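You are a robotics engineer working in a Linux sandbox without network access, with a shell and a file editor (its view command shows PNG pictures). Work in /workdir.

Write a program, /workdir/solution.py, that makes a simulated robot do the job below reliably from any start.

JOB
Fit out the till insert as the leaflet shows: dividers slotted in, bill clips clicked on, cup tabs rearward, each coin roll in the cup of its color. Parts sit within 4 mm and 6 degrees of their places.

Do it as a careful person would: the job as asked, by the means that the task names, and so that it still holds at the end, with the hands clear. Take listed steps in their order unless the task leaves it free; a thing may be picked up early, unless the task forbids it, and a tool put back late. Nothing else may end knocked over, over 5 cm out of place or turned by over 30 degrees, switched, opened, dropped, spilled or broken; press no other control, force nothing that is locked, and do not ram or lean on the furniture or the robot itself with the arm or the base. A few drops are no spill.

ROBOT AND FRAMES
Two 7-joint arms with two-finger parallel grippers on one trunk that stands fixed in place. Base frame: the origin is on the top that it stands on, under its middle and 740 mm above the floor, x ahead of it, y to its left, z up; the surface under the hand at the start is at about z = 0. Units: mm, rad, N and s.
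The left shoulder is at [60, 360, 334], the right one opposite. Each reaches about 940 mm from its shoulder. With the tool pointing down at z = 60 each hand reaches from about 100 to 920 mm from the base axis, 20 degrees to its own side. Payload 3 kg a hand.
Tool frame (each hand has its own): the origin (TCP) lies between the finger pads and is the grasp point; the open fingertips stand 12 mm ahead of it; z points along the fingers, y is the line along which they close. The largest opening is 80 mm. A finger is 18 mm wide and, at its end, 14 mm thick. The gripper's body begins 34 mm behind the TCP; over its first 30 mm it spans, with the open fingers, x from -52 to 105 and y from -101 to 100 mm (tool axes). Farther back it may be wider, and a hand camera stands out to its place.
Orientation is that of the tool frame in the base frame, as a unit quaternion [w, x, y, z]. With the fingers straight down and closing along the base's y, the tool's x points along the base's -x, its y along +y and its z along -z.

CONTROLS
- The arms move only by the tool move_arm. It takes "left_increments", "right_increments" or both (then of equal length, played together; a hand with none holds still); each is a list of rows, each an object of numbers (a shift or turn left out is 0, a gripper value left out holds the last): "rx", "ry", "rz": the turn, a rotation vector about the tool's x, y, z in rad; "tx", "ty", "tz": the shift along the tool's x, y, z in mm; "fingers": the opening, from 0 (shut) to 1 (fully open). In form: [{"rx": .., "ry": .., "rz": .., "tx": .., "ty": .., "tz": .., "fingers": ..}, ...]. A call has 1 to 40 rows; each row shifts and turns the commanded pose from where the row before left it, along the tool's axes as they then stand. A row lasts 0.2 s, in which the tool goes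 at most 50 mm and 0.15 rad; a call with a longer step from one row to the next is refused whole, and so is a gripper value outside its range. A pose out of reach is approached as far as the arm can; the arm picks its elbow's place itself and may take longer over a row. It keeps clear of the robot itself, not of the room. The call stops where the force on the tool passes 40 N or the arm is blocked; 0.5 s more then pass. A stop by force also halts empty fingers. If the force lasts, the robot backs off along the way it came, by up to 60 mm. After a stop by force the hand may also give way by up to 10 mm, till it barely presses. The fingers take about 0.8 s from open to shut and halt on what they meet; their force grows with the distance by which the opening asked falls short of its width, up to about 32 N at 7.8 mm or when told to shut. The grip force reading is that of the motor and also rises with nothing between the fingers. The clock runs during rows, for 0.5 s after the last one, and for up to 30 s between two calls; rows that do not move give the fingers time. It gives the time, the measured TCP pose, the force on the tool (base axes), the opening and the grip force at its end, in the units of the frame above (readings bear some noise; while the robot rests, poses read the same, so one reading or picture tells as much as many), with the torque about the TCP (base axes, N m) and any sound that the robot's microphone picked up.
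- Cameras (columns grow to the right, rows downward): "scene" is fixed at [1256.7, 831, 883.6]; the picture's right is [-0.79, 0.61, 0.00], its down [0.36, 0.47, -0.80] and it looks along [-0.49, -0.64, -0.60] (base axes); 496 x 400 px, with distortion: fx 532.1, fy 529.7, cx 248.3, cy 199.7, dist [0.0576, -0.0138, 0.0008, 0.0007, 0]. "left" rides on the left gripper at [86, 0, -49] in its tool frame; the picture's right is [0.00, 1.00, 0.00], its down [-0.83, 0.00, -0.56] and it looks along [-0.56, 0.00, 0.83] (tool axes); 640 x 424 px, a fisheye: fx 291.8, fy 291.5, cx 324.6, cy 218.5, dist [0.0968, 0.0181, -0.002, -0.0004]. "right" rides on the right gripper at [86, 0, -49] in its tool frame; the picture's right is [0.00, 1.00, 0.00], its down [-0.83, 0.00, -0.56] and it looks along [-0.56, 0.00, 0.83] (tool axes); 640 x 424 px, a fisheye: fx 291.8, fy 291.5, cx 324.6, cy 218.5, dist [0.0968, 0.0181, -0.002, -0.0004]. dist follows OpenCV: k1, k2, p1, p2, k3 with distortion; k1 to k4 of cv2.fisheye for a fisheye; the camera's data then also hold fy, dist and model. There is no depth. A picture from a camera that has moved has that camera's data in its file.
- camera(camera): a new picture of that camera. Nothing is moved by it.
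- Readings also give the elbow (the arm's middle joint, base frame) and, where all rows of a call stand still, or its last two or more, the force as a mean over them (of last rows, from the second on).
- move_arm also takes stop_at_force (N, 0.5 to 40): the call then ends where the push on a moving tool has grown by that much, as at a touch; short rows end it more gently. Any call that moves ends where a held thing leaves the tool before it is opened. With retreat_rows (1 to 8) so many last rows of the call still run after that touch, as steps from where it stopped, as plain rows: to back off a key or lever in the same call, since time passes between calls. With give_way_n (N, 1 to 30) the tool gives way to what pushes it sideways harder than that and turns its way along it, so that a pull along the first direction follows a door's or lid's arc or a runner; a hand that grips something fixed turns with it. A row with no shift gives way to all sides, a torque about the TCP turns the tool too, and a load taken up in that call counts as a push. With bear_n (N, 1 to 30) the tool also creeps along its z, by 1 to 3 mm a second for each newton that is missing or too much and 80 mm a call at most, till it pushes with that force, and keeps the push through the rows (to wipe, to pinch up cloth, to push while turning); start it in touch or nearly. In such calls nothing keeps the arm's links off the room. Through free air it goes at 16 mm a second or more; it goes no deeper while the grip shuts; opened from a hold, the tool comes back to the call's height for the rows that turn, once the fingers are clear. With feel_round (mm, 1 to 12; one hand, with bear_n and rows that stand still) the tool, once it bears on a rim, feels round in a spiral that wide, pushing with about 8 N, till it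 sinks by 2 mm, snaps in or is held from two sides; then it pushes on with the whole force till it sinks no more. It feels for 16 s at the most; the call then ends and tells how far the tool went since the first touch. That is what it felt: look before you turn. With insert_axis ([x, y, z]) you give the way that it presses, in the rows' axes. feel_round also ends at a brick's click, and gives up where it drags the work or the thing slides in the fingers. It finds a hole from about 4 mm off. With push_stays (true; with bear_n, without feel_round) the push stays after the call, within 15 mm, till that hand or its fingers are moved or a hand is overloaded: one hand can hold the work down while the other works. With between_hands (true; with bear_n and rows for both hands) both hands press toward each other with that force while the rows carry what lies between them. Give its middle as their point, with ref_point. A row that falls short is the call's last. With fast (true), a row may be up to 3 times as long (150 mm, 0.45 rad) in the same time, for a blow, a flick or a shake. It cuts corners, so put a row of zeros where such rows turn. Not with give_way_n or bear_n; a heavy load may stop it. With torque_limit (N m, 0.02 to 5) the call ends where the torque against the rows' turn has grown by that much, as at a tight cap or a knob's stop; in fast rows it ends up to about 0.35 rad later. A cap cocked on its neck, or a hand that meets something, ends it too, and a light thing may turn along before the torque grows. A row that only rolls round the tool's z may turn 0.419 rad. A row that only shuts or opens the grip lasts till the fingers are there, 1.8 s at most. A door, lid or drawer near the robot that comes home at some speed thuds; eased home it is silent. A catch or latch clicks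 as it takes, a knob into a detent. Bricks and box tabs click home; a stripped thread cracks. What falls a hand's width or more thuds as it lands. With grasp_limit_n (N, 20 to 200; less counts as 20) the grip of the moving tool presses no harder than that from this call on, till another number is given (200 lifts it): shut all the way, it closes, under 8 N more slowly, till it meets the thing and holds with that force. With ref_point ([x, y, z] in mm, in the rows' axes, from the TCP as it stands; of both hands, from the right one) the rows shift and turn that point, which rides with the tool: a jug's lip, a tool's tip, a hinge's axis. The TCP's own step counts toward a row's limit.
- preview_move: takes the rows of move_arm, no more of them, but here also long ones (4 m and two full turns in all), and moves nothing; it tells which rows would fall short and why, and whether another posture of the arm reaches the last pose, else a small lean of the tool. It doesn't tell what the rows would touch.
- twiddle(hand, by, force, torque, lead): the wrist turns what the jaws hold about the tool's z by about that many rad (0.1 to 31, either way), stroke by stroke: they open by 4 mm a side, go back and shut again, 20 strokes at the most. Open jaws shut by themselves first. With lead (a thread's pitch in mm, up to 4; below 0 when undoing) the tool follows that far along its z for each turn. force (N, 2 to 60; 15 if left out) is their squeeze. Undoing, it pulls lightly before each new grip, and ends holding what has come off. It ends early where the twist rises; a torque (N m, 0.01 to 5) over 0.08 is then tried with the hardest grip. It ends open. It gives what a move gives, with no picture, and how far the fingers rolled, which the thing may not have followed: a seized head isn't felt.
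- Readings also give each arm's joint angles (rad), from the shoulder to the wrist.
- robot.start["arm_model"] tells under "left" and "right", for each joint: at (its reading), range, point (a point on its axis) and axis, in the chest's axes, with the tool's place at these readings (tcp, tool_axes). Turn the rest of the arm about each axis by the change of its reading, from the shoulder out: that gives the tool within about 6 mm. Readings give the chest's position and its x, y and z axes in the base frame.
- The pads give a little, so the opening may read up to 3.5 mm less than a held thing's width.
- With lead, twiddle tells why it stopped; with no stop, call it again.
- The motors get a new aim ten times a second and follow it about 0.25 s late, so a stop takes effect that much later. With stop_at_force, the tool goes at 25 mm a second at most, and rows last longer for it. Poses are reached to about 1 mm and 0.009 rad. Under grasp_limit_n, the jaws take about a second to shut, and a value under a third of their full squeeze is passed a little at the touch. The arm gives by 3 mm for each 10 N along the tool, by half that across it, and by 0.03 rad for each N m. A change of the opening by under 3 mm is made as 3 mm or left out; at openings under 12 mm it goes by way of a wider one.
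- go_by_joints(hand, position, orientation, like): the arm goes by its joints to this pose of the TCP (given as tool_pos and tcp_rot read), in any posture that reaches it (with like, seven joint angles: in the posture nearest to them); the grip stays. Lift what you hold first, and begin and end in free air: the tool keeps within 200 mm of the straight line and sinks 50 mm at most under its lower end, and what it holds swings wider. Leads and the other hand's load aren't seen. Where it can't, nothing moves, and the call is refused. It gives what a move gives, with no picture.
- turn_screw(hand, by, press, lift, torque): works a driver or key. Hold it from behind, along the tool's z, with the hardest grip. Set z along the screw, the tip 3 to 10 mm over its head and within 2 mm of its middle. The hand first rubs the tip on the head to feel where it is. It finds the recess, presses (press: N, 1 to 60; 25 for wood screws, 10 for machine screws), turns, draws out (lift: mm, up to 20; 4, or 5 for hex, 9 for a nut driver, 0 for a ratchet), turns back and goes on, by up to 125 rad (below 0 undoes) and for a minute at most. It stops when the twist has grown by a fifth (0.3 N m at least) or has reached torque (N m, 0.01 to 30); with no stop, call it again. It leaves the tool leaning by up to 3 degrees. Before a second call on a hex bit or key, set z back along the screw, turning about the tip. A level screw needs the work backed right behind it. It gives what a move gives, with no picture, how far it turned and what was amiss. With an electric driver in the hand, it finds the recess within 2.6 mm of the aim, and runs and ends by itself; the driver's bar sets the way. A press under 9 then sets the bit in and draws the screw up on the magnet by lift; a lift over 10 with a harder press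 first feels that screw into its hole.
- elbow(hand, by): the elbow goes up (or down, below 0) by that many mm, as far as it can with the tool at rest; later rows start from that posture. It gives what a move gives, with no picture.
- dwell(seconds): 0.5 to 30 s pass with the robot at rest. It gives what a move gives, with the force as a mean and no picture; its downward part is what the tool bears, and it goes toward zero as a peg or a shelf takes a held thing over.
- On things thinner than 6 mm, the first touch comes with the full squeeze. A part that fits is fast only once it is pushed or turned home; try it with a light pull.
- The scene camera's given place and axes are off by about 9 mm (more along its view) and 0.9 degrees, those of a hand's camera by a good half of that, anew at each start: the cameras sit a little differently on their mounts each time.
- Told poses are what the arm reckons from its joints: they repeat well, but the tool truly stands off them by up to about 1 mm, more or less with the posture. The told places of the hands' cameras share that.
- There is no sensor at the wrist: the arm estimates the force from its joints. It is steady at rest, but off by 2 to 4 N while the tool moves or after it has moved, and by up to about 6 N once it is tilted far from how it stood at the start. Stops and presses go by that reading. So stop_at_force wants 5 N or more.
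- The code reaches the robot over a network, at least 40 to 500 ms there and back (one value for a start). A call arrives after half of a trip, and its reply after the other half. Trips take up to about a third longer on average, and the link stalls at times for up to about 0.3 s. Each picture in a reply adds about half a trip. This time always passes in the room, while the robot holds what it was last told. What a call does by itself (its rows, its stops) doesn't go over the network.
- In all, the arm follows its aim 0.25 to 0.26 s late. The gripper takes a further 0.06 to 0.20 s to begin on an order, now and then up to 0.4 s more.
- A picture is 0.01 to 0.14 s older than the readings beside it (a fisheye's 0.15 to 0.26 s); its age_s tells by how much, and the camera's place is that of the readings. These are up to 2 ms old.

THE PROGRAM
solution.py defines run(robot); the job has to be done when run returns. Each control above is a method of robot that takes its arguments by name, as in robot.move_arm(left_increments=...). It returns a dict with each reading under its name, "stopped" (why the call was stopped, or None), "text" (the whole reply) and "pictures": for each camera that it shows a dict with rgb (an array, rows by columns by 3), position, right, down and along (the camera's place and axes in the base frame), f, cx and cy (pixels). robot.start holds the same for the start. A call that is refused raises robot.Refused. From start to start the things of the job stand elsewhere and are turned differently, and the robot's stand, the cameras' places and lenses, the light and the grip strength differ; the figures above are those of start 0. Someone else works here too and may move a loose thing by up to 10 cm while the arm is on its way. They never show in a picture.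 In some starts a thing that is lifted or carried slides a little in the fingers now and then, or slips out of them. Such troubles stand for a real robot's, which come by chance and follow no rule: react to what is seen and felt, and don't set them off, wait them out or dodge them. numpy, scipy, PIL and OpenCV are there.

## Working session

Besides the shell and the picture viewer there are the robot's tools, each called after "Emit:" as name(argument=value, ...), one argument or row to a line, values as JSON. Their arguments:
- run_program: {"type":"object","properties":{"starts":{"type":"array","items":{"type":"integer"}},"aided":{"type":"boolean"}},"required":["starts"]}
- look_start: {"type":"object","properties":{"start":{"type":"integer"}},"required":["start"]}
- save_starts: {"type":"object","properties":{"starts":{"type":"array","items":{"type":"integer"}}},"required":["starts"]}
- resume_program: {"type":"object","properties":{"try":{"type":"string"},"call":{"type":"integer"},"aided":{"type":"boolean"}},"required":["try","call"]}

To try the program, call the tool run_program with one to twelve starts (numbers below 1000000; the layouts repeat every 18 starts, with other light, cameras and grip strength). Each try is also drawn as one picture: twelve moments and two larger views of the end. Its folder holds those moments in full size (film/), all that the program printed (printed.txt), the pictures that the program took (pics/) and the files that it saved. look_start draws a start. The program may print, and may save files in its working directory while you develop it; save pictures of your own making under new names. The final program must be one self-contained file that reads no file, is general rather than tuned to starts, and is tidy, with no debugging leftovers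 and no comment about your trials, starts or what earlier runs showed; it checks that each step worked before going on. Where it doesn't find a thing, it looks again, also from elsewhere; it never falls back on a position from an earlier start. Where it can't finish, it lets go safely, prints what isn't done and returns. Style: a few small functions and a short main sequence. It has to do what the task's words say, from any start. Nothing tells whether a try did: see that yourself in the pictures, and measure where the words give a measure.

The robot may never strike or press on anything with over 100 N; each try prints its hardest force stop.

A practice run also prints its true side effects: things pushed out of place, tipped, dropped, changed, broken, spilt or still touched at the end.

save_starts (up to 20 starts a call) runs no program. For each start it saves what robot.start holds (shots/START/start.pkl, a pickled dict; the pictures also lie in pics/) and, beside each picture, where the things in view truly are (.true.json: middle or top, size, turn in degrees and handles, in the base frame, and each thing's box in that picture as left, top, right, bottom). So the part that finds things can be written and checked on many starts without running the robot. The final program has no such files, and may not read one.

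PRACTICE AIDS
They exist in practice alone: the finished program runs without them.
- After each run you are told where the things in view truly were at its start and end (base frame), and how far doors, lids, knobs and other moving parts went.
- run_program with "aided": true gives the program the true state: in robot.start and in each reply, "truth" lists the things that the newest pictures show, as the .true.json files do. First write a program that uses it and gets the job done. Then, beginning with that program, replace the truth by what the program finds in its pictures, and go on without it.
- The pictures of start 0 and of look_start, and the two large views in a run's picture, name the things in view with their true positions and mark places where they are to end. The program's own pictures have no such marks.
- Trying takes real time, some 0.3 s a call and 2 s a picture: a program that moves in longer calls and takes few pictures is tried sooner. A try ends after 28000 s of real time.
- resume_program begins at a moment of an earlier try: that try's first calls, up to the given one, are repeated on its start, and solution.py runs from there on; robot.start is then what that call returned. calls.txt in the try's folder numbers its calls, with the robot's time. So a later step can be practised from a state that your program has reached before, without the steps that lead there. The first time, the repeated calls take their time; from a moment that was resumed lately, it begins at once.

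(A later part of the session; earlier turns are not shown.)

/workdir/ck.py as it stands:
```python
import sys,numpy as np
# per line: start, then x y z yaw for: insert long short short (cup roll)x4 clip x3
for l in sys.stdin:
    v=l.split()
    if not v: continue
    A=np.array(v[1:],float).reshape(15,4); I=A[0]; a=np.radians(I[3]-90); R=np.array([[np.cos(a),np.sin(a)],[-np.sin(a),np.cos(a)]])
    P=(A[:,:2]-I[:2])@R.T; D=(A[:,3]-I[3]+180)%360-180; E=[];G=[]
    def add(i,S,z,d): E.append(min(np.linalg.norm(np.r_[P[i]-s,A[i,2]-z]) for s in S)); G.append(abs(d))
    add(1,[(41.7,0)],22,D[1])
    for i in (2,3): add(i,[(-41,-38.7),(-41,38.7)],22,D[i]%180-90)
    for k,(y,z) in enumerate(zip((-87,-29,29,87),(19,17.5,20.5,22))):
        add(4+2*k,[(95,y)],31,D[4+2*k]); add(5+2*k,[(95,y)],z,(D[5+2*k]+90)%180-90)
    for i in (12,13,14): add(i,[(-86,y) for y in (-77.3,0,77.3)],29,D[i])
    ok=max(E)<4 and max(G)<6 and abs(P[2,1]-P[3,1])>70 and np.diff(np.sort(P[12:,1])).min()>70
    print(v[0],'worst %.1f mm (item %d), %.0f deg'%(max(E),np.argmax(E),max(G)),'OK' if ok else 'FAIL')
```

Emit:
run_program(
  starts=[1040,1041,1042,1043,1044,1046],
)

```text
start 1040: the program ran to its end; ended at 949 s after 621 calls; force stops 0; side effects: none; picture: runs/046_start1040/film.png
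truly, at the start (base frame, mm): till insert middle [516.0, 65.0, 22.0], turned 89.0 degrees; long divider middle [443.0, 366.0, 22.0], turned 86.0 degrees; short divider middle [593.0, 243.0, 22.0], turned 176.0 degrees; short divider middle [595.0, 283.0, 22.0], turned 176.0 degrees; nickel cup middle [593.0, -232.0, 31.0], turned 84.0 degrees; nickel roll middle [472.0, -138.0, 15.0], turned 88.0 degrees; dime cup middle [563.0, -321.0, 31.0], turned 0.0 degrees; dime roll middle [527.0, 460.0, 13.0], turned 86.0 degrees; quarter cup middle [459.0, -314.0, 31.0], turned 90.0 degrees; quarter roll middle [512.0, 365.0, 16.0], turned -65.0 degrees; dollar cup middle [463.0, -226.0, 31.0], turned 93.0 degrees; dollar roll middle [602.0, -143.0, 18.0], turned 88.0 degrees; bill clip middle [634.0, 338.0, 27.0], turned 87.0 degrees; bill clip middle [642.0, 386.0, 14.0], turned -88.0 degrees; bill clip middle [643.0, 454.0, 27.0], turned 86.0 degrees; divider tray middle [560.0, 358.0, 17.0], turned 86.0 degrees
truly, at the end (base frame, mm): till insert middle [517.0, 64.0, 22.0], turned 89.0 degrees; long divider middle [559.0, 63.0, 22.0], turned 89.0 degrees; short divider middle [476.0, 26.0, 22.0], turned 179.0 degrees; short divider middle [478.0, 103.0, 22.0], turned 179.0 degrees; nickel cup middle [610.0, -25.0, 31.0], turned 89.0 degrees; nickel roll middle [608.0, -26.0, 19.0], turned -91.0 degrees; dime cup middle [611.0, 32.0, 31.0], turned 89.0 degrees; dime roll middle [611.0, 33.0, 17.0], turned 89.0 degrees; quarter cup middle [611.0, 91.0, 31.0], turned 89.0 degrees; quarter roll middle [612.0, 90.0, 20.0], turned -92.0 degrees; dollar cup middle [613.0, 150.0, 31.0], turned 88.0 degrees; dollar roll middle [612.0, 150.0, 22.0], turned 88.0 degrees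; bill clip middle [429.0, -12.0, 29.0], turned 89.0 degrees; bill clip middle [432.0, 143.0, 29.0], turned 89.0 degrees; bill clip middle [431.0, 66.0, 29.0], turned 89.0 degrees; divider tray middle [560.0, 357.0, 17.0], turned 86.0 degrees
Done.

start 1041: the program ran to its end; ended at 884 s after 575 calls; force stops 0; side effects: none; picture: runs/046_start1041/film.png
truly, at the start (base frame, mm): till insert middle [512.0, 48.0, 22.0], turned 90.0 degrees; long divider middle [440.0, 359.0, 22.0], turned 83.0 degrees; short divider middle [583.0, 229.0, 22.0], turned 173.0 degrees; short divider middle [588.0, 269.0, 22.0], turned 173.0 degrees; nickel cup middle [615.0, -220.0, 31.0], turned 44.0 degrees; nickel roll middle [469.0, -142.0, 15.0], turned 90.0 degrees; dime cup middle [594.0, -319.0, 31.0], turned 89.0 degrees; dime roll middle [544.0, 471.0, 13.0], turned -90.0 degrees; quarter cup middle [464.0, -319.0, 31.0], turned 92.0 degrees; quarter roll middle [523.0, 332.0, 16.0], turned 58.0 degrees; dollar cup middle [464.0, -231.0, 31.0], turned 95.0 degrees; dollar roll middle [599.0, -142.0, 18.0], turned 90.0 degrees; bill clip middle [630.0, 321.0, 27.0], turned 83.0 degrees; bill clip middle [637.0, 379.0, 27.0], turned 83.0 degrees; bill clip middle [644.0, 437.0, 27.0], turned 83.0 degrees; divider tray middle [557.0, 345.0, 17.0], turned 83.0 degrees
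truly, at the end (base frame, mm): till insert middle [512.0, 50.0, 22.0], turned 90.0 degrees; long divider middle [555.0, 51.0, 22.0], turned 90.0 degrees; short divider middle [472.0, 11.0, 22.0], turned -180.0 degrees; short divider middle [472.0, 89.0, 22.0], turned -179.0 degrees; nickel cup middle [608.0, -35.0, 31.0], turned 90.0 degrees; nickel roll middle [607.0, -34.0, 19.0], turned 91.0 degrees; dime cup middle [608.0, 21.0, 31.0], turned 91.0 degrees; dime roll middle [607.0, 21.0, 17.0], turned -90.0 degrees; quarter cup middle [606.0, 81.0, 31.0], turned 91.0 degrees; quarter roll middle [606.0, 81.0, 21.0], turned 91.0 degrees; dollar cup middle [607.0, 137.0, 31.0], turned 91.0 degrees; dollar roll middle [606.0, 137.0, 22.0], turned 91.0 degrees; bill clip middle [427.0, -27.0, 29.0], turned 91.0 degrees; bill clip middle [426.0, 50.0, 29.0], turned 91.0 degrees; bill clip middle [426.0, 127.0, 29.0], turned 91.0 degrees; divider tray middle [557.0, 346.0, 17.0], turned 83.0 degrees
Done.

start 1042: the program ran to its end; ended at 939 s after 599 calls; force stops 0; side effects: none; picture: runs/046_start1042/film.png
truly, at the start (base frame, mm): till insert middle [507.0, 50.0, 22.0], turned 87.0 degrees; long divider middle [419.0, 340.0, 22.0], turned 89.0 degrees; short divider middle [575.0, 226.0, 22.0], turned 179.0 degrees; short divider middle [575.0, 266.0, 22.0], turned 179.0 degrees; nickel cup middle [647.0, -224.0, 31.0], turned 88.0 degrees; nickel roll middle [489.0, -149.0, 15.0], turned 88.0 degrees; dime cup middle [596.0, -317.0, 31.0], turned 31.0 degrees; dime roll middle [497.0, 439.0, 13.0], turned 89.0 degrees; quarter cup middle [478.0, -326.0, 31.0], turned 90.0 degrees; quarter roll middle [500.0, 354.0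, 16.0], turned 39.0 degrees; dollar cup middle [481.0, -238.0, 31.0], turned 93.0 degrees; dollar roll middle [619.0, -153.0, 18.0], turned 88.0 degrees; bill clip middle [611.0, 322.0, 27.0], turned 89.0 degrees; bill clip middle [612.0, 380.0, 27.0], turned 89.0 degrees; bill clip middle [647.0, 436.0, 16.0], turned 36.0 degrees; coin cup tray middle [546.0, -243.0, 6.0], turned 88.0 degrees
truly, at the end (base frame, mm): till insert middle [507.0, 51.0, 22.0], turned 87.0 degrees; long divider middle [550.0, 48.0, 22.0], turned 87.0 degrees; short divider middle [470.0, 91.0, 22.0], turned 177.0 degrees; short divider middle [465.0, 14.0, 22.0], turned 177.0 degrees; nickel cup middle [597.0, -42.0, 31.0], turned 86.0 degrees; nickel roll middle [596.0, -42.0, 19.0], turned 87.0 degrees; dime cup middle [599.0, 16.0, 31.0], turned 87.0 degrees; dime roll middle [600.0, 17.0, 18.0], turned 87.0 degrees; quarter cup middle [603.0, 74.0, 31.0], turned 86.0 degrees; quarter roll middle [603.0, 74.0, 21.0], turned 86.0 degrees; dollar cup middle [608.0, 132.0, 31.0], turned 87.0 degrees; dollar roll middle [606.0, 132.0, 22.0], turned -93.0 degrees; bill clip middle [417.0, -21.0, 29.0], turned 86.0 degrees; bill clip middle [421.0, 56.0, 29.0], turned 87.0 degrees; bill clip middle [426.0, 133.0, 29.0], turned 86.0 degrees; divider tray middle [536.0, 339.0, 17.0], turned 89.0 degrees
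Done.

start 1043: the program ran to its end; ended at 1162 s after 704 calls; force stops 0; side effects: none; picture: runs/046_start1043/film.png
truly, at the start (base frame, mm): till insert middle [508.0, 43.0, 22.0], turned 90.0 degrees; long divider middle [443.0, 348.0, 22.0], turned 89.0 degrees; short divider middle [598.0, 232.0, 22.0], turned 179.0 degrees; short divider middle [598.0, 272.0, 22.0], turned 179.0 degrees; nickel cup middle [595.0, -237.0, 31.0], turned 86.0 degrees; nickel roll middle [470.0, -148.0, 15.0], turned 90.0 degrees; dime cup middle [595.0, -325.0, 31.0], turned 89.0 degrees; dime roll middle [522.0, 446.0, 13.0], turned 89.0 degrees; quarter cup middle [465.0, -325.0, 31.0], turned 92.0 degrees; quarter roll middle [521.0, 386.0, 16.0], turned 89.0 degrees; dollar cup middle [468.0, -223.0, 31.0], turned 14.0 degrees; dollar roll middle [600.0, -148.0, 18.0], turned 90.0 degrees; bill clip middle [573.0, 336.0, 14.0], turned -99.0 degrees; bill clip middle [636.0, 386.0, 27.0], turned 89.0 degrees; bill clip middle [658.0, 427.0, 14.0], turned 25.0 degrees; divider tray middle [560.0, 345.0, 17.0], turned 89.0 degrees
truly, at the end (base frame, mm): till insert middle [508.0, 45.0, 22.0], turned 90.0 degrees; long divider middle [550.0, 46.0, 22.0], turned 90.0 degrees; short divider middle [468.0, 84.0, 22.0], turned -180.0 degrees; short divider middle [468.0, 7.0, 22.0], turned -180.0 degrees; nickel cup middle [604.0, -41.0, 31.0], turned 90.0 degrees; nickel roll middle [604.0, -40.0, 19.0], turned 90.0 degrees; dime cup middle [603.0, 17.0, 31.0], turned 90.0 degrees; dime roll middle [603.0, 17.0, 18.0], turned 91.0 degrees; quarter cup middle [603.0, 76.0, 31.0], turned 91.0 degrees; quarter roll middle [603.0, 76.0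, 21.0], turned 91.0 degrees; dollar cup middle [602.0, 133.0, 31.0], turned 90.0 degrees; dollar roll middle [602.0, 133.0, 22.0], turned 91.0 degrees; bill clip middle [422.0, 45.0, 29.0], turned 90.0 degrees; bill clip middle [423.0, -33.0, 29.0], turned 90.0 degrees; bill clip middle [422.0, 122.0, 29.0], turned 90.0 degrees; divider tray middle [560.0, 346.0, 17.0], turned 89.0 degrees
Trying again: the clip has slipped in the hand.
Done.

start 1044: the program ran to its end; ended at 947 s after 576 calls; force stops 0; side effects: none; picture: runs/046_start1044/film.png
truly, at the start (base frame, mm): till insert middle [524.0, -50.0, 22.0], turned 90.0 degrees; long divider middle [416.0, 249.0, 22.0], turned 85.0 degrees; short divider middle [563.0, 123.0, 22.0], turned 175.0 degrees; short divider middle [567.0, 163.0, 22.0], turned 175.0 degrees; nickel cup middle [600.0, -327.0, 31.0], turned 89.0 degrees; nickel roll middle [471.0, -244.0, 15.0], turned 93.0 degrees; dime cup middle [605.0, -415.0, 31.0], turned 92.0 degrees; dime roll middle [502.0, 342.0, 13.0], turned 85.0 degrees; quarter cup middle [475.0, -421.0, 31.0], turned 95.0 degrees; quarter roll middle [497.0, 282.0, 16.0], turned 85.0 degrees; dollar cup middle [471.0, -333.0, 31.0], turned 98.0 degrees; dollar roll middle [601.0, -238.0, 18.0], turned 93.0 degrees; bill clip middle [607.0, 217.0, 27.0], turned 85.0 degrees; bill clip middle [612.0, 275.0, 27.0], turned 85.0 degrees; bill clip middle [600.0, 381.0, 12.0], turned -70.0 degrees; coin cup tray middle [536.0, -333.0, 6.0], turned 93.0 degrees
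truly, at the end (base frame, mm): till insert middle [522.0, -48.0, 22.0], turned 89.0 degrees; long divider middle [564.0, -48.0, 22.0], turned 89.0 degrees; short divider middle [483.0, -8.0, 22.0], turned 179.0 degrees; short divider middle [481.0, -86.0, 22.0], turned -1.0 degrees; nickel cup middle [615.0, -135.0, 31.0], turned 89.0 degrees; nickel roll middle [615.0, -136.0, 19.0], turned 89.0 degrees; dime cup middle [616.0, -78.0, 31.0], turned 89.0 degrees; dime roll middle [616.0, -78.0, 18.0], turned 89.0 degrees; quarter cup middle [616.0, -20.0, 31.0], turned 89.0 degrees; quarter roll middle [616.0, -20.0, 20.0], turned 89.0 degrees; dollar cup middle [618.0, 38.0, 31.0], turned 89.0 degrees; dollar roll middle [617.0, 38.0, 22.0], turned 89.0 degrees; bill clip middle [435.0, -124.0, 29.0], turned 90.0 degrees; bill clip middle [436.0, -46.0, 29.0], turned 89.0 degrees; bill clip middle [437.0, 30.0, 29.0], turned 89.0 degrees; coin cup tray middle [536.0, -333.0, 6.0], turned 93.0 degrees
Done.

start 1046: the program ran to its end; ended at 871 s after 577 calls; force stops 1, the hardest at 40 N; side effects: none; picture: runs/046_start1046/film.png
truly, at the start (base frame, mm): till insert middle [543.0, 69.0, 22.0], turned 90.0 degrees; long divider middle [447.0, 350.0, 22.0], turned 90.0 degrees; short divider middle [605.0, 239.0, 22.0], turned -180.0 degrees; short divider middle [605.0, 279.0, 22.0], turned -180.0 degrees; nickel cup middle [578.0, -213.0, 31.0], turned 104.0 degrees; nickel roll middle [470.0, -148.0, 15.0], turned 90.0 degrees; dime cup middle [582.0, -311.0, 31.0], turned 66.0 degrees; dime roll middle [524.0, 451.0, 13.0], turned 90.0 degrees; quarter cup middle [465.0, -325.0, 31.0], turned 92.0 degrees; quarter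 roll middle [521.0, 342.0, 16.0], turned 130.0 degrees; dollar cup middle [465.0, -237.0, 31.0], turned 95.0 degrees; dollar roll middle [600.0, -148.0, 18.0], turned 90.0 degrees; bill clip middle [640.0, 337.0, 27.0], turned 90.0 degrees; bill clip middle [640.0, 395.0, 27.0], turned 90.0 degrees; bill clip middle [639.0, 453.0, 27.0], turned 90.0 degrees; coin cup tray middle [530.0, -240.0, 6.0], turned 90.0 degrees
truly, at the end (base frame, mm): till insert middle [542.0, 69.0, 22.0], turned 90.0 degrees; long divider middle [584.0, 69.0, 22.0], turned 90.0 degrees; short divider middle [502.0, 30.0, 22.0], turned -180.0 degrees; short divider middle [502.0, 108.0, 22.0], turned -180.0 degrees; nickel cup middle [637.0, -18.0, 31.0], turned 90.0 degrees; nickel roll middle [636.0, -19.0, 19.0], turned -90.0 degrees; dime cup middle [636.0, 39.0, 31.0], turned 90.0 degrees; dime roll middle [636.0, 38.0, 18.0], turned 90.0 degrees; quarter cup middle [636.0, 98.0, 31.0], turned 90.0 degrees; quarter roll middle [636.0, 97.0, 20.0], turned -90.0 degrees; dollar cup middle [637.0, 156.0, 31.0], turned 90.0 degrees; dollar roll middle [636.0, 156.0, 22.0], turned 90.0 degrees; bill clip middle [456.0, -8.0, 29.0], turned 90.0 degrees; bill clip middle [456.0, 69.0, 29.0], turned 90.0 degrees; bill clip middle [456.0, 147.0, 29.0], turned 91.0 degrees; divider tray middle [564.0, 350.0, 17.0], turned 90.0 degrees
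Done.
```

```bash
cd /workdir; cat > ends_046.txt <<'E'
1040 517 64 22 89 559 63 22 89 476 26 22 179 478 103 22 179 610 -25 31 89 608 -26 19 -91 611 32 31 89 611 33 17 89 611 91 31 89 612 90 20 -92 613 150 31 88 612 150 22 88 429 -12 29 89 432 143 29 89 431 66 29 89
1041 512 50 22 90 555 51 22 90 472 11 22 -180 472 89 22 -179 608 -35 31 90 607 -34 19 91 608 21 31 91 607 21 17 -90 606 81 31 91 606 81 21 91 607 137 31 91 606 137 22 91 427 -27 29 91 426 50 29 91 426 127 29 91
1042 507 51 22 87 550 48 22 87 470 91 22 177 465 14 22 177 597 -42 31 86 596 -42 19 87 599 16 31 87 600 17 18 87 603 74 31 86 603 74 21 86 608 132 31 87 606 132 22 -93 417 -21 29 86 421 56 29 87 426 133 29 86
1043 508 45 22 90 550 46 22 90 468 84 22 -180 468 7 22 -180 604 -41 31 90 604 -40 19 90 603 17 31 90 603 17 18 91 603 76 31 91 603 76 21 91 602 133 31 90 602 133 22 91 422 45 29 90 423 -33 29 90 422 122 29 90
1044 522 -48 22 89 564 -48 22 89 483 -8 22 179 481 -86 22 -1 615 -135 31 89 615 -136 19 89 616 -78 31 89 616 -78 18 89 616 -20 31 89 616 -20 20 89 618 38 31 89 617 38 22 89 435 -124 29 90 436 -46 29 89 437 30 29 89
1046 542 69 22 90 584 69 22 90 502 30 22 -180 502 108 22 -180 637 -18 31 90 636 -19 19 -90 636 39 31 90 636 38 18 90 636 98 31 90 636 97 20 -90 637 156 31 90 636 156 22 90 456 -8 29 90 456 69 29 90 456 147 29 91
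E
python3 ck.py < ends_046.txt; awk 'NF>4' runs/046_start1046/calls.txt | cut -c1-200 | awk '{k=$0; sub(/^[0-9]+ [0-9.]+ s /,"",k); gsub(/[0-9]+/,"N",k); if(c[k]++<2) print}' | head -12; grep -n -i -E "limit|40 N" runs/046_start1046/calls.txt | head
```

```text
1040 worst 2.8 mm (item 4), 1 deg OK
1041 worst 3.0 mm (item 4), 1 deg OK
1042 worst 2.1 mm (item 1), 1 deg OK
1043 worst 2.2 mm (item 4), 1 deg OK
1044 worst 1.7 mm (item 3), 1 deg OK
1046 worst 2.3 mm (item 6), 1 deg OK
```

```bash
cd /workdir; python3 - <<'E'
import re
L=[l.split() for l in open('runs/046_start1046/calls.txt')]
t=[float(l[1]) for l in L]; k=[l[3] for l in L]
i=0
while i<len(L):
    if k[i]=='move_arm':
        j=i
        while j<len(L) and k[j]=='move_arm': j+=1
        if j-i>=8 and t[i]<520: print(i+1,'t=%.0f'%t[i],' '.join('%.1f'%(t[m]-t[m-1]) for m in range(i,j)))
        i=j
    else: i+=1
E
ls runs/046_start1046/film | head -14 | tr '\n' ' '
```

```text
79 t=157 1.4 0.8 0.8 1.4 1.0 0.9 1.0 1.8 1.4 1.4
122 t=218 1.3 0.8 0.8 1.4 0.9 1.0 1.0 1.8 1.4 1.4
161 t=274 1.3 0.8 0.8 1.4 1.0 1.0 1.0 2.1 0.9 1.4
200 t=329 1.5 0.8 0.8 1.1 7.0 0.8 1.0 1.4 1.2 0.9
236 t=386 1.5 0.8 0.8 1.5 0.8 0.8 0.8 0.8 0.8 1.4 1.3 1.4 1.0
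275 t=441 1.4 0.8 0.8 1.5 0.8 0.7 0.8 0.8 0.8 1.4 1.3 1.2 1.0
315 t=494 2.1 0.8 0.7 2.6 1.7 1.4 1.4 1.0
00_0s.png 01_24s.png 02_60s.png 03_131s.png 04_168s.png 05_212s.png 06_299s.png 07_368s.png 08_458s.png 09_568s.png 10_782s.png 11_871s.png 
```

```bash
cd /workdir; cat > solution.py <<'E'
def run(robot):
    print([l for l in robot.start["text"].split("\n") if not l.startswith(("right_", "chest", "left_joint", "left_elbow"))], robot.start["stopped"])
E
```

```text
(no output)
```

Emit:
resume_program(
  try="046_start1046",
  call=205,
)

```text
start 1046: the program ran to its end; ended at 340 s after 0 calls; force stops 0; side effects: till clip is still touched; picture: runs/047_start1046/film.png
truly, at the start (base frame, mm): till insert middle [543.0, 69.0, 22.0], turned 90.0 degrees; long divider middle [447.0, 350.0, 22.0], turned 90.0 degrees; short divider middle [605.0, 239.0, 22.0], turned -180.0 degrees; short divider middle [605.0, 279.0, 22.0], turned -180.0 degrees; nickel cup middle [578.0, -213.0, 31.0], turned 104.0 degrees; nickel roll middle [470.0, -148.0, 15.0], turned 90.0 degrees; dime cup middle [582.0, -311.0, 31.0], turned 66.0 degrees; dime roll middle [524.0, 451.0, 13.0], turned 90.0 degrees; quarter cup middle [465.0, -325.0, 31.0], turned 92.0 degrees; quarter roll middle [521.0, 342.0, 16.0], turned 130.0 degrees; dollar cup middle [465.0, -237.0, 31.0], turned 95.0 degrees; dollar roll middle [600.0, -148.0, 18.0], turned 90.0 degrees; bill clip middle [640.0, 337.0, 27.0], turned 90.0 degrees; bill clip middle [640.0, 395.0, 27.0], turned 90.0 degrees; bill clip middle [639.0, 453.0, 27.0], turned 90.0 degrees; coin cup tray middle [530.0, -240.0, 6.0], turned 90.0 degrees
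truly, at the end (base frame, mm): till insert middle [542.0, 69.0, 22.0], turned 90.0 degrees; long divider middle [584.0, 70.0, 22.0], turned 90.0 degrees; short divider middle [502.0, 30.0, 22.0], turned -180.0 degrees; short divider middle [502.0, 109.0, 22.0], turned -180.0 degrees; nickel cup middle [578.0, -213.0, 31.0], turned 104.0 degrees; nickel roll middle [470.0, -148.0, 15.0], turned 90.0 degrees; dime cup middle [582.0, -311.0, 31.0], turned 66.0 degrees; dime roll middle [524.0, 451.0, 14.0], turned 90.0 degrees; quarter cup middle [465.0, -325.0, 31.0], turned 92.0 degrees; quarter roll middle [520.0, 341.0, 17.0], turned 130.0 degrees; dollar cup middle [465.0, -237.0, 31.0], turned 95.0 degrees; dollar roll middle [600.0, -148.0, 18.0], turned 90.0 degrees; bill clip middle [456.0, -8.0, 29.0], turned 90.0 degrees; bill clip middle [640.0, 394.0, 27.0], turned 90.0 degrees; bill clip middle [639.0, 452.0, 27.0], turned 90.0 degrees; till leaflet middle [219.0, 69.0, 133.0], turned 77.0 degrees
['time: 339.7', 'left_tool_pos: [409.1, -8.4, 53.7]', 'left_tcp_rot: [0.006, 1.0, 0.0, 0.006]', 'left_wrist_force: [-0.7, 0.7, 2.0]', 'left_mean force: [-0.73, 0.55, 2.17]', 'left_torque: [0.17, 0.15, -0.11]', 'left_grip_width: 19.2', 'left_grip_force: 31.4', "left joints allow a turn about the tool's z of: [2.094, -5.061]"] None
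```

```bash
cd /workdir; python3 - <<'E'
L=[l.split() for l in open('runs/046_start1046/calls.txt')]
t=[float(l[1]) for l in L]; k=[l[3][0] for l in L]
# the move sequences of the cup and roll stages, one line per run of move_arm calls
i=288
out=[]
while i<len(L):
    if k[i]=='m':
        j=i
        while j<len(L) and k[j]=='m': j+=1
        if j-i>=4: out.append('%d: '%(i+1)+' '.join('%.1f'%(t[m]-t[m-1]) for m in range(i,j)))
        i=j
    else: i+=1
print('\n'.join(out))
E
```

```text
304: 1.1 0.8 0.8 2.1 1.2 1.4 1.4
315: 2.1 0.8 0.7 2.6 1.7 1.4 1.4 1.0
338: 1.3 0.8 0.7 2.2 1.2 1.4 1.2
349: 1.9 0.8 0.8 2.8 1.0 1.4 1.4 0.7
372: 1.2 0.8 0.8 2.1 1.2 1.4 1.2
383: 2.2 0.8 0.8 2.6 1.4 1.4 1.4 1.0
406: 1.2 0.8 0.8 2.0 1.0 1.4 1.1
417: 2.1 0.8 0.8 2.5 1.6 1.4 1.4 1.0
441: 1.3 0.8 0.8 2.1 1.0 1.4 1.6
452: 2.8 0.7 0.8 1.4 0.9 1.4 1.1 1.0
477: 1.1 0.7 0.8 2.2 1.0 1.4 1.5
488: 2.6 0.8 0.8 1.2 0.9 1.4 1.2 1.0
510: 1.3 0.7 2.2 1.0 1.4 1.6
520: 2.9 0.8 0.8 1.1 1.2 1.4 1.2 1.0
544: 1.1 0.8 0.8 2.2 1.2 1.3 1.4
555: 2.7 0.8 0.8 1.3 1.2 1.4 1.2 1.0
```

Emit:
resume_program(
  try="046_start1046",
  call=287,
)

```text
start 1046: the program ran to its end; ended at 453 s after 0 calls; force stops 0; side effects: none; picture: runs/048_start1046/film.png
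truly, at the start (base frame, mm): till insert middle [543.0, 69.0, 22.0], turned 90.0 degrees; long divider middle [447.0, 350.0, 22.0], turned 90.0 degrees; short divider middle [605.0, 239.0, 22.0], turned -180.0 degrees; short divider middle [605.0, 279.0, 22.0], turned -180.0 degrees; nickel cup middle [578.0, -213.0, 31.0], turned 104.0 degrees; nickel roll middle [470.0, -148.0, 15.0], turned 90.0 degrees; dime cup middle [582.0, -311.0, 31.0], turned 66.0 degrees; dime roll middle [524.0, 451.0, 13.0], turned 90.0 degrees; quarter cup middle [465.0, -325.0, 31.0], turned 92.0 degrees; quarter roll middle [521.0, 342.0, 16.0], turned 130.0 degrees; dollar cup middle [465.0, -237.0, 31.0], turned 95.0 degrees; dollar roll middle [600.0, -148.0, 18.0], turned 90.0 degrees; bill clip middle [640.0, 337.0, 27.0], turned 90.0 degrees; bill clip middle [640.0, 395.0, 27.0], turned 90.0 degrees; bill clip middle [639.0, 453.0, 27.0], turned 90.0 degrees; coin cup tray middle [530.0, -240.0, 6.0], turned 90.0 degrees
truly, at the end (base frame, mm): till insert middle [542.0, 69.0, 22.0], turned 90.0 degrees; long divider middle [584.0, 69.0, 22.0], turned 90.0 degrees; short divider middle [502.0, 30.0, 22.0], turned -180.0 degrees; short divider middle [502.0, 108.0, 22.0], turned -180.0 degrees; nickel cup middle [578.0, -213.0, 31.0], turned 104.0 degrees; nickel roll middle [470.0, -148.0, 15.0], turned 90.0 degrees; dime cup middle [582.0, -311.0, 31.0], turned 66.0 degrees; dime roll middle [524.0, 451.0, 14.0], turned 90.0 degrees; quarter cup middle [465.0, -325.0, 31.0], turned 92.0 degrees; quarter roll middle [520.0, 341.0, 17.0], turned 130.0 degrees; dollar cup middle [465.0, -237.0, 31.0], turned 95.0 degrees; dollar roll middle [600.0, -148.0, 18.0],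 turned 90.0 degrees; bill clip middle [456.0, -8.0, 29.0], turned 90.0 degrees; bill clip middle [456.0, 69.0, 29.0], turned 90.0 degrees; bill clip middle [456.0, 147.0, 29.0], turned 91.0 degrees; till leaflet middle [219.0, 69.0, 133.0], turned 77.0 degrees
['time: 453.1', 'left_tool_pos: [407.8, 145.4, 134.7]', 'left_tcp_rot: [-0.003, 1.0, -0.001, 0.008]', 'left_wrist_force: [0.4, -0.2, 0.7]', 'left_torque: [0.02, 0.02, -0.11]', 'left_grip_width: 79.9', 'left_grip_force: 0.1', "left joints allow a turn about the tool's z of: [1.047, -4.538]"] None
```

Emit:
resume_program(
  try="046_start1046",
  call=576,
)

```text
start 1046: the program ran to its end; ended at 868 s after 0 calls; force stops 1, the hardest at 40 N; side effects: none; picture: runs/049_start1046/film.png
truly, at the start (base frame, mm): till insert middle [543.0, 69.0, 22.0], turned 90.0 degrees; long divider middle [447.0, 350.0, 22.0], turned 90.0 degrees; short divider middle [605.0, 239.0, 22.0], turned -180.0 degrees; short divider middle [605.0, 279.0, 22.0], turned -180.0 degrees; nickel cup middle [578.0, -213.0, 31.0], turned 104.0 degrees; nickel roll middle [470.0, -148.0, 15.0], turned 90.0 degrees; dime cup middle [582.0, -311.0, 31.0], turned 66.0 degrees; dime roll middle [524.0, 451.0, 13.0], turned 90.0 degrees; quarter cup middle [465.0, -325.0, 31.0], turned 92.0 degrees; quarter roll middle [521.0, 342.0, 16.0], turned 130.0 degrees; dollar cup middle [465.0, -237.0, 31.0], turned 95.0 degrees; dollar roll middle [600.0, -148.0, 18.0], turned 90.0 degrees; bill clip middle [640.0, 337.0, 27.0], turned 90.0 degrees; bill clip middle [640.0, 395.0, 27.0], turned 90.0 degrees; bill clip middle [639.0, 453.0, 27.0], turned 90.0 degrees; coin cup tray middle [530.0, -240.0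, 6.0], turned 90.0 degrees
truly, at the end (base frame, mm): till insert middle [542.0, 69.0, 22.0], turned 90.0 degrees; long divider middle [584.0, 69.0, 22.0], turned 90.0 degrees; short divider middle [502.0, 30.0, 22.0], turned -180.0 degrees; short divider middle [502.0, 108.0, 22.0], turned -180.0 degrees; nickel cup middle [637.0, -18.0, 31.0], turned 90.0 degrees; nickel roll middle [636.0, -19.0, 19.0], turned -90.0 degrees; dime cup middle [636.0, 39.0, 31.0], turned 90.0 degrees; dime roll middle [636.0, 38.0, 18.0], turned 90.0 degrees; quarter cup middle [636.0, 98.0, 31.0], turned 90.0 degrees; quarter roll middle [636.0, 97.0, 20.0], turned -90.0 degrees; dollar cup middle [637.0, 156.0, 31.0], turned 90.0 degrees; dollar roll middle [636.0, 156.0, 22.0], turned 90.0 degrees; bill clip middle [456.0, -8.0, 29.0], turned 90.0 degrees; bill clip middle [456.0, 69.0, 29.0], turned 90.0 degrees; bill clip middle [456.0, 147.0, 29.0], turned 91.0 degrees; divider tray middle [564.0, 350.0, 17.0], turned 90.0 degrees
['time: 868.4', 'left_tool_pos: [450.2, 450.0, 300.2]', 'left_tcp_rot: [0.0, 0.343, 0.939, -0.001]', 'left_wrist_force: [0.7, 0.3, 1.1]', 'left_torque: [0.06, 0.15, -0.04]', 'left_grip_width: 79.5', 'left_grip_force: 0.1', "right joints allow a turn about the tool's z of: [3.84, -2.618]", 'stops so far: 1, the hardest at 40 N'] None
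```

Emit:
resume_program(
  try="046_start1046",
  call=356,
)

```text
start 1046: the program ran to its end; ended at 552 s after 0 calls; force stops 0; side effects: none; picture: runs/050_start1046/film.png
truly, at the start (base frame, mm): till insert middle [543.0, 69.0, 22.0], turned 90.0 degrees; long divider middle [447.0, 350.0, 22.0], turned 90.0 degrees; short divider middle [605.0, 239.0, 22.0], turned -180.0 degrees; short divider middle [605.0, 279.0, 22.0], turned -180.0 degrees; nickel cup middle [578.0, -213.0, 31.0], turned 104.0 degrees; nickel roll middle [470.0, -148.0, 15.0], turned 90.0 degrees; dime cup middle [582.0, -311.0, 31.0], turned 66.0 degrees; dime roll middle [524.0, 451.0, 13.0], turned 90.0 degrees; quarter cup middle [465.0, -325.0, 31.0], turned 92.0 degrees; quarter roll middle [521.0, 342.0, 16.0], turned 130.0 degrees; dollar cup middle [465.0, -237.0, 31.0], turned 95.0 degrees; dollar roll middle [600.0, -148.0, 18.0], turned 90.0 degrees; bill clip middle [640.0, 337.0, 27.0], turned 90.0 degrees; bill clip middle [640.0, 395.0, 27.0], turned 90.0 degrees; bill clip middle [639.0, 453.0, 27.0], turned 90.0 degrees; coin cup tray middle [530.0, -240.0, 6.0], turned 90.0 degrees
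truly, at the end (base frame, mm): till insert middle [542.0, 69.0, 22.0], turned 90.0 degrees; long divider middle [584.0, 69.0, 22.0], turned 90.0 degrees; short divider middle [502.0, 30.0, 22.0], turned -180.0 degrees; short divider middle [502.0, 108.0, 22.0], turned -180.0 degrees; nickel cup middle [637.0, -18.0, 31.0], turned 90.0 degrees; nickel roll middle [470.0, -148.0, 15.0], turned 90.0 degrees; dime cup middle [636.0, 40.0, 31.0], turned 90.0 degrees; dime roll middle [524.0, 451.0, 14.0], turned 90.0 degrees; quarter cup middle [465.0, -325.0, 31.0], turned 92.0 degrees; quarter roll middle [520.0, 341.0, 17.0], turned 130.0 degrees; dollar roll middle [600.0, -148.0, 18.0], turned 90.0 degrees; bill clip middle [456.0, -8.0, 29.0], turned 90.0 degrees; bill clip middle [456.0, 69.0, 29.0], turned 90.0 degrees; bill clip middle [456.0, 147.0, 29.0], turned 91.0 degrees; coin cup tray middle [530.0, -240.0, 6.0], turned 90.0 degrees; divider tray middle [564.0, 350.0, 17.0], turned 90.0 degrees
['time: 551.5', 'left_tool_pos: [450.3, 450.2, 300.3]', 'left_tcp_rot: [0.001, 0.343, 0.939, -0.001]', 'left_wrist_force: [0.2, -1.2, 1.5]', 'left_torque: [0.15, -0.04, -0.1]', 'left_grip_width: 79.9', 'left_grip_force: 0.1', "right joints allow a turn about the tool's z of: [3.491, -3.142]"] None
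```

```bash
cd /workdir; python3 - <<'E'
L=[l.split() for l in open('runs/046_start1046/calls.txt')]
t=[float(l[1]) for l in L]; k=[l[3][0] for l in L]
print(' '.join('%d%s%.1f'%(i+1,k[i],t[i]-t[i-1]) for i in range(287,440) if k[i] in 'mg'))
E
```

```text
288g4.9 291g3.4 294g2.2 295m1.2 296g1.7 299m3.5 300m0.8 301m0.8 304m1.1 305m0.8 306m0.8 307m2.1 308m1.2 309m1.4 310m1.4 311g1.8 312m4.3 315m2.1 316m0.8 317m0.7 318m2.6 319m1.7 320m1.4 321m1.4 322m1.0 323g2.9 326g3.3 329m1.7 330g1.8 333m3.5 334m0.8 335m0.8 338m1.3 339m0.8 340m0.7 341m2.2 342m1.2 343m1.4 344m1.2 345g2.6 346m5.2 349m1.9 350m0.8 351m0.8 352m2.8 353m1.0 354m1.4 355m1.4 356m0.7 357g2.9 360g3.2 363m1.5 364g2.2 367m3.5 368m0.8 369m0.8 372m1.2 373m0.8 374m0.8 375m2.1 376m1.2 377m1.4 378m1.2 379g2.8 380m4.4 383m2.2 384m0.8 385m0.8 386m2.6 387m1.4 388m1.4 389m1.4 390m1.0 391g2.7 394g3.3 397m1.6 398g2.2 401m3.5 402m0.7 403m0.8 406m1.2 407m0.8 408m0.8 409m2.0 410m1.0 411m1.4 412m1.1 413g3.2 414m4.3 417m2.1 418m0.8 419m0.8 420m2.5 421m1.6 422m1.4 423m1.4 424m1.0 425g2.7 428g3.2 431m2.2 432g2.7 433m1.8 436m3.5 437m0.8 438m0.8
```

Emit:
resume_program(
  try="046_start1046",
  call=495,
)

```text
start 1046: the program ran to its end; ended at 750 s after 0 calls; force stops 1, the hardest at 40 N; side effects: none; picture: runs/051_start1046/film.png
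truly, at the start (base frame, mm): till insert middle [543.0, 69.0, 22.0], turned 90.0 degrees; long divider middle [447.0, 350.0, 22.0], turned 90.0 degrees; short divider middle [605.0, 239.0, 22.0], turned -180.0 degrees; short divider middle [605.0, 279.0, 22.0], turned -180.0 degrees; nickel cup middle [578.0, -213.0, 31.0], turned 104.0 degrees; nickel roll middle [470.0, -148.0, 15.0], turned 90.0 degrees; dime cup middle [582.0, -311.0, 31.0], turned 66.0 degrees; dime roll middle [524.0, 451.0, 13.0], turned 90.0 degrees; quarter cup middle [465.0, -325.0, 31.0], turned 92.0 degrees; quarter roll middle [521.0, 342.0, 16.0], turned 130.0 degrees; dollar cup middle [465.0, -237.0, 31.0], turned 95.0 degrees; dollar roll middle [600.0, -148.0, 18.0], turned 90.0 degrees; bill clip middle [640.0, 337.0, 27.0], turned 90.0 degrees; bill clip middle [640.0, 395.0, 27.0], turned 90.0 degrees; bill clip middle [639.0, 453.0, 27.0], turned 90.0 degrees; coin cup tray middle [530.0, -240.0, 6.0], turned 90.0 degrees
truly, at the end (base frame, mm): till insert middle [542.0, 69.0, 22.0], turned 90.0 degrees; long divider middle [584.0, 69.0, 22.0], turned 90.0 degrees; short divider middle [502.0, 30.0, 22.0], turned -180.0 degrees; short divider middle [502.0, 108.0, 22.0], turned -180.0 degrees; nickel cup middle [637.0, -18.0, 31.0], turned 90.0 degrees; nickel roll middle [636.0, -19.0, 19.0], turned -90.0 degrees; dime cup middle [636.0, 39.0, 31.0], turned 90.0 degrees; dime roll middle [636.0, 38.0, 18.0], turned 90.0 degrees; quarter cup middle [636.0, 98.0, 31.0], turned 90.0 degrees; quarter roll middle [520.0, 341.0, 17.0], turned 130.0 degrees; dollar cup middle [637.0, 156.0, 31.0], turned 90.0 degrees; dollar roll middle [600.0, -148.0, 18.0], turned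 90.0 degrees; bill clip middle [456.0, -8.0, 29.0], turned 90.0 degrees; bill clip middle [456.0, 69.0, 29.0], turned 90.0 degrees; bill clip middle [456.0, 147.0, 29.0], turned 91.0 degrees; coin cup tray middle [530.0, -240.0, 6.0], turned 90.0 degrees
['time: 750.0', 'left_tool_pos: [635.7, 39.1, 135.0]', 'left_tcp_rot: [0.001, 0.002, 1.0, 0.0]', 'left_wrist_force: [1.6, -0.9, 0.4]', 'left_torque: [0.11, 0.4, -0.08]', 'left_grip_width: 79.9', 'left_grip_force: 0.1', "left joints allow a turn about the tool's z of: [4.712, -2.094]", 'stops so far: 1, the hardest at 40 N'] None
```

```bash
cd /workdir; python3 - <<'E'
L=[l.split() for l in open('runs/046_start1046/calls.txt')]
t=[float(l[1]) for l in L]; k=[l[3][0] for l in L]
print(' '.join('%d%s%.1f'%(i+1,k[i],t[i]-t[i-1]) for i in range(440,577) if k[i] in 'mg'))
E
```

```text
441m1.3 442m0.8 443m0.8 444m2.1 445m1.0 446m1.4 447m1.6 448g5.0 449m5.4 452m2.8 453m0.7 454m0.8 455m1.4 456m0.9 457m1.4 458m1.1 459m1.0 460g1.7 463g3.2 466g3.0 467m1.4 468g1.8 469m1.8 472m3.5 473m0.8 474m0.7 477m1.1 478m0.7 479m0.8 480m2.2 481m1.0 482m1.4 483m1.5 484g2.1 485m5.4 488m2.6 489m0.8 490m0.8 491m1.2 492m0.9 493m1.4 494m1.2 495m1.0 496g1.6 499g3.4 502m2.2 503g2.0 504m1.8 507m3.4 510m1.3 511m0.7 512m2.2 513m1.0 514m1.4 515m1.6 516g4.5 517m5.2 520m2.9 521m0.8 522m0.8 523m1.1 524m1.2 525m1.4 526m1.2 527m1.0 528g1.7 531g3.4 534g2.5 535m1.1 536g2.7 537m1.6 540m3.5 541m0.8 544m1.1 545m0.8 546m0.8 547m2.2 548m1.2 549m1.3 550m1.4 551g2.5 552m5.1 555m2.7 556m0.8 557m0.8 558m1.3 559m1.2 560m1.4 561m1.2 562m1.0 563g1.5 566g3.2 569g3.6 572g3.2 575m2.7 576m1.4 577g2.7
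```

Emit:
resume_program(
  try="046_start1046",
  call=420,
)

```text
start 1046: the program ran to its end; ended at 642 s after 0 calls; force stops 0; side effects: till dollar cup is still touched; picture: runs/052_start1046/film.png
truly, at the start (base frame, mm): till insert middle [543.0, 69.0, 22.0], turned 90.0 degrees; long divider middle [447.0, 350.0, 22.0], turned 90.0 degrees; short divider middle [605.0, 239.0, 22.0], turned -180.0 degrees; short divider middle [605.0, 279.0, 22.0], turned -180.0 degrees; nickel cup middle [578.0, -213.0, 31.0], turned 104.0 degrees; nickel roll middle [470.0, -148.0, 15.0], turned 90.0 degrees; dime cup middle [582.0, -311.0, 31.0], turned 66.0 degrees; dime roll middle [524.0, 451.0, 13.0], turned 90.0 degrees; quarter cup middle [465.0, -325.0, 31.0], turned 92.0 degrees; quarter roll middle [521.0, 342.0, 16.0], turned 130.0 degrees; dollar cup middle [465.0, -237.0, 31.0], turned 95.0 degrees; dollar roll middle [600.0, -148.0, 18.0], turned 90.0 degrees; bill clip middle [640.0, 337.0, 27.0], turned 90.0 degrees; bill clip middle [640.0, 395.0, 27.0], turned 90.0 degrees; bill clip middle [639.0, 453.0, 27.0], turned 90.0 degrees; coin cup tray middle [530.0, -240.0, 6.0], turned 90.0 degrees
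truly, at the end (base frame, mm): till insert middle [542.0, 69.0, 22.0], turned 90.0 degrees; long divider middle [584.0, 69.0, 22.0], turned 90.0 degrees; short divider middle [502.0, 30.0, 22.0], turned -180.0 degrees; short divider middle [502.0, 108.0, 22.0], turned -180.0 degrees; nickel cup middle [637.0, -18.0, 31.0], turned 90.0 degrees; nickel roll middle [470.0, -148.0, 15.0], turned 90.0 degrees; dime cup middle [636.0, 40.0, 31.0], turned 90.0 degrees; dime roll middle [524.0, 451.0, 14.0], turned 90.0 degrees; quarter cup middle [636.0, 98.0, 31.0], turned 90.0 degrees; quarter roll middle [520.0, 341.0, 17.0], turned 130.0 degrees; dollar cup middle [637.0, 156.0, 31.0], turned 90.0 degrees; dollar roll middle [600.0, -148.0, 18.0], turned 90.0 degrees; bill clip middle [456.0, -8.0, 29.0], turned 90.0 degrees; bill clip middle [456.0, 69.0, 29.0], turned 90.0 degrees; bill clip middle [456.0, 147.0, 29.0], turned 91.0 degrees; divider tray middle [564.0, 350.0, 17.0], turned 90.0 degrees
['time: 642.0', 'left_tool_pos: [450.3, 450.1, 300.4]', 'left_tcp_rot: [0.001, 0.343, 0.939, -0.001]', 'left_wrist_force: [0.1, -0.9, 0.8]', 'left_torque: [0.16, -0.01, -0.08]', 'left_grip_width: 79.9', 'left_grip_force: 0.1', "right joints allow a turn about the tool's z of: [3.142, -3.142]"] None
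```

```bash
cd /workdir; cat > solution.py <<'E'
def run(robot):
    print([l for l in robot.start["text"].split("\n") if not l.startswith("chest") and "joint" not in l and "elbow" not in l])
E
```

```text
(no output)
```

Emit:
resume_program(
  try="046_start1046",
  call=421,
)

```text
start 1046: the program ran to its end; ended at 644 s after 0 calls; force stops 0; side effects: none; picture: runs/053_start1046/film.png
truly, at the start (base frame, mm): till insert middle [543.0, 69.0, 22.0], turned 90.0 degrees; long divider middle [447.0, 350.0, 22.0], turned 90.0 degrees; short divider middle [605.0, 239.0, 22.0], turned -180.0 degrees; short divider middle [605.0, 279.0, 22.0], turned -180.0 degrees; nickel cup middle [578.0, -213.0, 31.0], turned 104.0 degrees; nickel roll middle [470.0, -148.0, 15.0], turned 90.0 degrees; dime cup middle [582.0, -311.0, 31.0], turned 66.0 degrees; dime roll middle [524.0, 451.0, 13.0], turned 90.0 degrees; quarter cup middle [465.0, -325.0, 31.0], turned 92.0 degrees; quarter roll middle [521.0, 342.0, 16.0], turned 130.0 degrees; dollar cup middle [465.0, -237.0, 31.0], turned 95.0 degrees; dollar roll middle [600.0, -148.0, 18.0], turned 90.0 degrees; bill clip middle [640.0, 337.0, 27.0], turned 90.0 degrees; bill clip middle [640.0, 395.0, 27.0], turned 90.0 degrees; bill clip middle [639.0, 453.0, 27.0], turned 90.0 degrees; coin cup tray middle [530.0, -240.0, 6.0], turned 90.0 degrees
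truly, at the end (base frame, mm): till insert middle [542.0, 69.0, 22.0], turned 90.0 degrees; long divider middle [584.0, 69.0, 22.0], turned 90.0 degrees; short divider middle [502.0, 30.0, 22.0], turned -180.0 degrees; short divider middle [502.0, 108.0, 22.0], turned -180.0 degrees; nickel cup middle [637.0, -18.0, 31.0], turned 90.0 degrees; nickel roll middle [470.0, -148.0, 15.0], turned 90.0 degrees; dime cup middle [636.0, 40.0, 31.0], turned 90.0 degrees; dime roll middle [524.0, 451.0, 14.0], turned 90.0 degrees; quarter cup middle [636.0, 98.0, 31.0], turned 90.0 degrees; quarter roll middle [520.0, 341.0, 17.0], turned 130.0 degrees; dollar cup middle [637.0, 157.0, 31.0], turned 90.0 degrees; dollar roll middle [600.0, -148.0, 18.0], turned 90.0 degrees; bill clip middle [456.0, -8.0, 29.0], turned 90.0 degrees; bill clip middle [456.0, 69.0, 29.0], turned 90.0 degrees; bill clip middle [456.0, 147.0, 29.0], turned 91.0 degrees; divider tray middle [564.0, 350.0, 17.0], turned 90.0 degrees
['time: 643.6', 'left_tool_pos: [450.3, 450.2, 300.3]', 'left_tcp_rot: [0.001, 0.343, 0.939, -0.001]', 'left_wrist_force: [0.2, -0.8, 0.7]', 'left_mean force: [0.1, -0.9, 0.75]', 'left_torque: [0.11, 0.01, -0.07]', 'left_grip_width: 79.9', 'left_grip_force: 0.1', 'right_tool_pos: [596.7, 156.9, 55.2]', 'right_tcp_rot: [0.004, -0.706, 0.708, 0.006]', 'right_wrist_force: [-1.1, 0.8, 0.5]', 'right_mean force: [-1.08, 0.83, 0.65]', 'right_torque: [-0.01, -0.09, 0.04]', 'right_grip_width: 17.4', 'right_grip_force: 0.1']
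```

Emit:
resume_program(
  try="046_start1046",
  call=481,
)

```text
start 1046: the program ran to its end; ended at 729 s after 0 calls; force stops 1, the hardest at 40 N; side effects: till dime roll is still touched; picture: runs/054_start1046/film.png
truly, at the start (base frame, mm): till insert middle [543.0, 69.0, 22.0], turned 90.0 degrees; long divider middle [447.0, 350.0, 22.0], turned 90.0 degrees; short divider middle [605.0, 239.0, 22.0], turned -180.0 degrees; short divider middle [605.0, 279.0, 22.0], turned -180.0 degrees; nickel cup middle [578.0, -213.0, 31.0], turned 104.0 degrees; nickel roll middle [470.0, -148.0, 15.0], turned 90.0 degrees; dime cup middle [582.0, -311.0, 31.0], turned 66.0 degrees; dime roll middle [524.0, 451.0, 13.0], turned 90.0 degrees; quarter cup middle [465.0, -325.0, 31.0], turned 92.0 degrees; quarter roll middle [521.0, 342.0, 16.0], turned 130.0 degrees; dollar cup middle [465.0, -237.0, 31.0], turned 95.0 degrees; dollar roll middle [600.0, -148.0, 18.0], turned 90.0 degrees; bill clip middle [640.0, 337.0, 27.0], turned 90.0 degrees; bill clip middle [640.0, 395.0, 27.0], turned 90.0 degrees; bill clip middle [639.0, 453.0, 27.0], turned 90.0 degrees; coin cup tray middle [530.0, -240.0, 6.0], turned 90.0 degrees
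truly, at the end (base frame, mm): till insert middle [542.0, 69.0, 22.0], turned 90.0 degrees; long divider middle [584.0, 69.0, 22.0], turned 90.0 degrees; short divider middle [502.0, 30.0, 22.0], turned -180.0 degrees; short divider middle [502.0, 108.0, 22.0], turned -180.0 degrees; nickel cup middle [637.0, -18.0, 31.0], turned 90.0 degrees; nickel roll middle [636.0, -19.0, 19.0], turned -90.0 degrees; dime cup middle [636.0, 39.0, 31.0], turned 90.0 degrees; dime roll middle [524.0, 450.0, 13.0], turned 91.0 degrees; quarter cup middle [636.0, 98.0, 31.0], turned 90.0 degrees; quarter roll middle [520.0, 341.0, 17.0], turned 130.0 degrees; dollar cup middle [637.0, 156.0, 31.0], turned 90.0 degrees; dollar roll middle [600.0, -148.0, 18.0], turned 90.0 degrees; bill clip middle [456.0, -8.0, 29.0], turned 90.0 degrees; bill clip middle [456.0, 69.0, 29.0], turned 90.0 degrees; bill clip middle [456.0, 147.0, 29.0], turned 91.0 degrees; divider tray middle [564.0, 350.0, 17.0], turned 90.0 degrees
['time: 728.6', 'left_tool_pos: [525.0, 448.7, 21.9]', 'left_tcp_rot: [-0.002, -0.005, 1.0, -0.001]', 'left_wrist_force: [0.5, 0.3, 1.8]', 'left_mean force: [0.49, 0.2, 1.75]', 'left_torque: [0.03, 0.2, 0.14]', 'left_grip_width: 18.1', 'left_grip_force: 31.4', 'right_tool_pos: [449.4, -450.1, 299.9]', 'right_tcp_rot: [-0.001, -0.343, 0.939, -0.001]', 'right_wrist_force: [-0.6, -1.1, 0.1]', 'right_mean force: [-0.6, -1.18, 0.05]', 'right_torque: [0.09, -0.15, 0.03]', 'right_grip_width: 79.9', 'right_grip_force: 0.1', 'stops so far: 1, the hardest at 40 N']
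```

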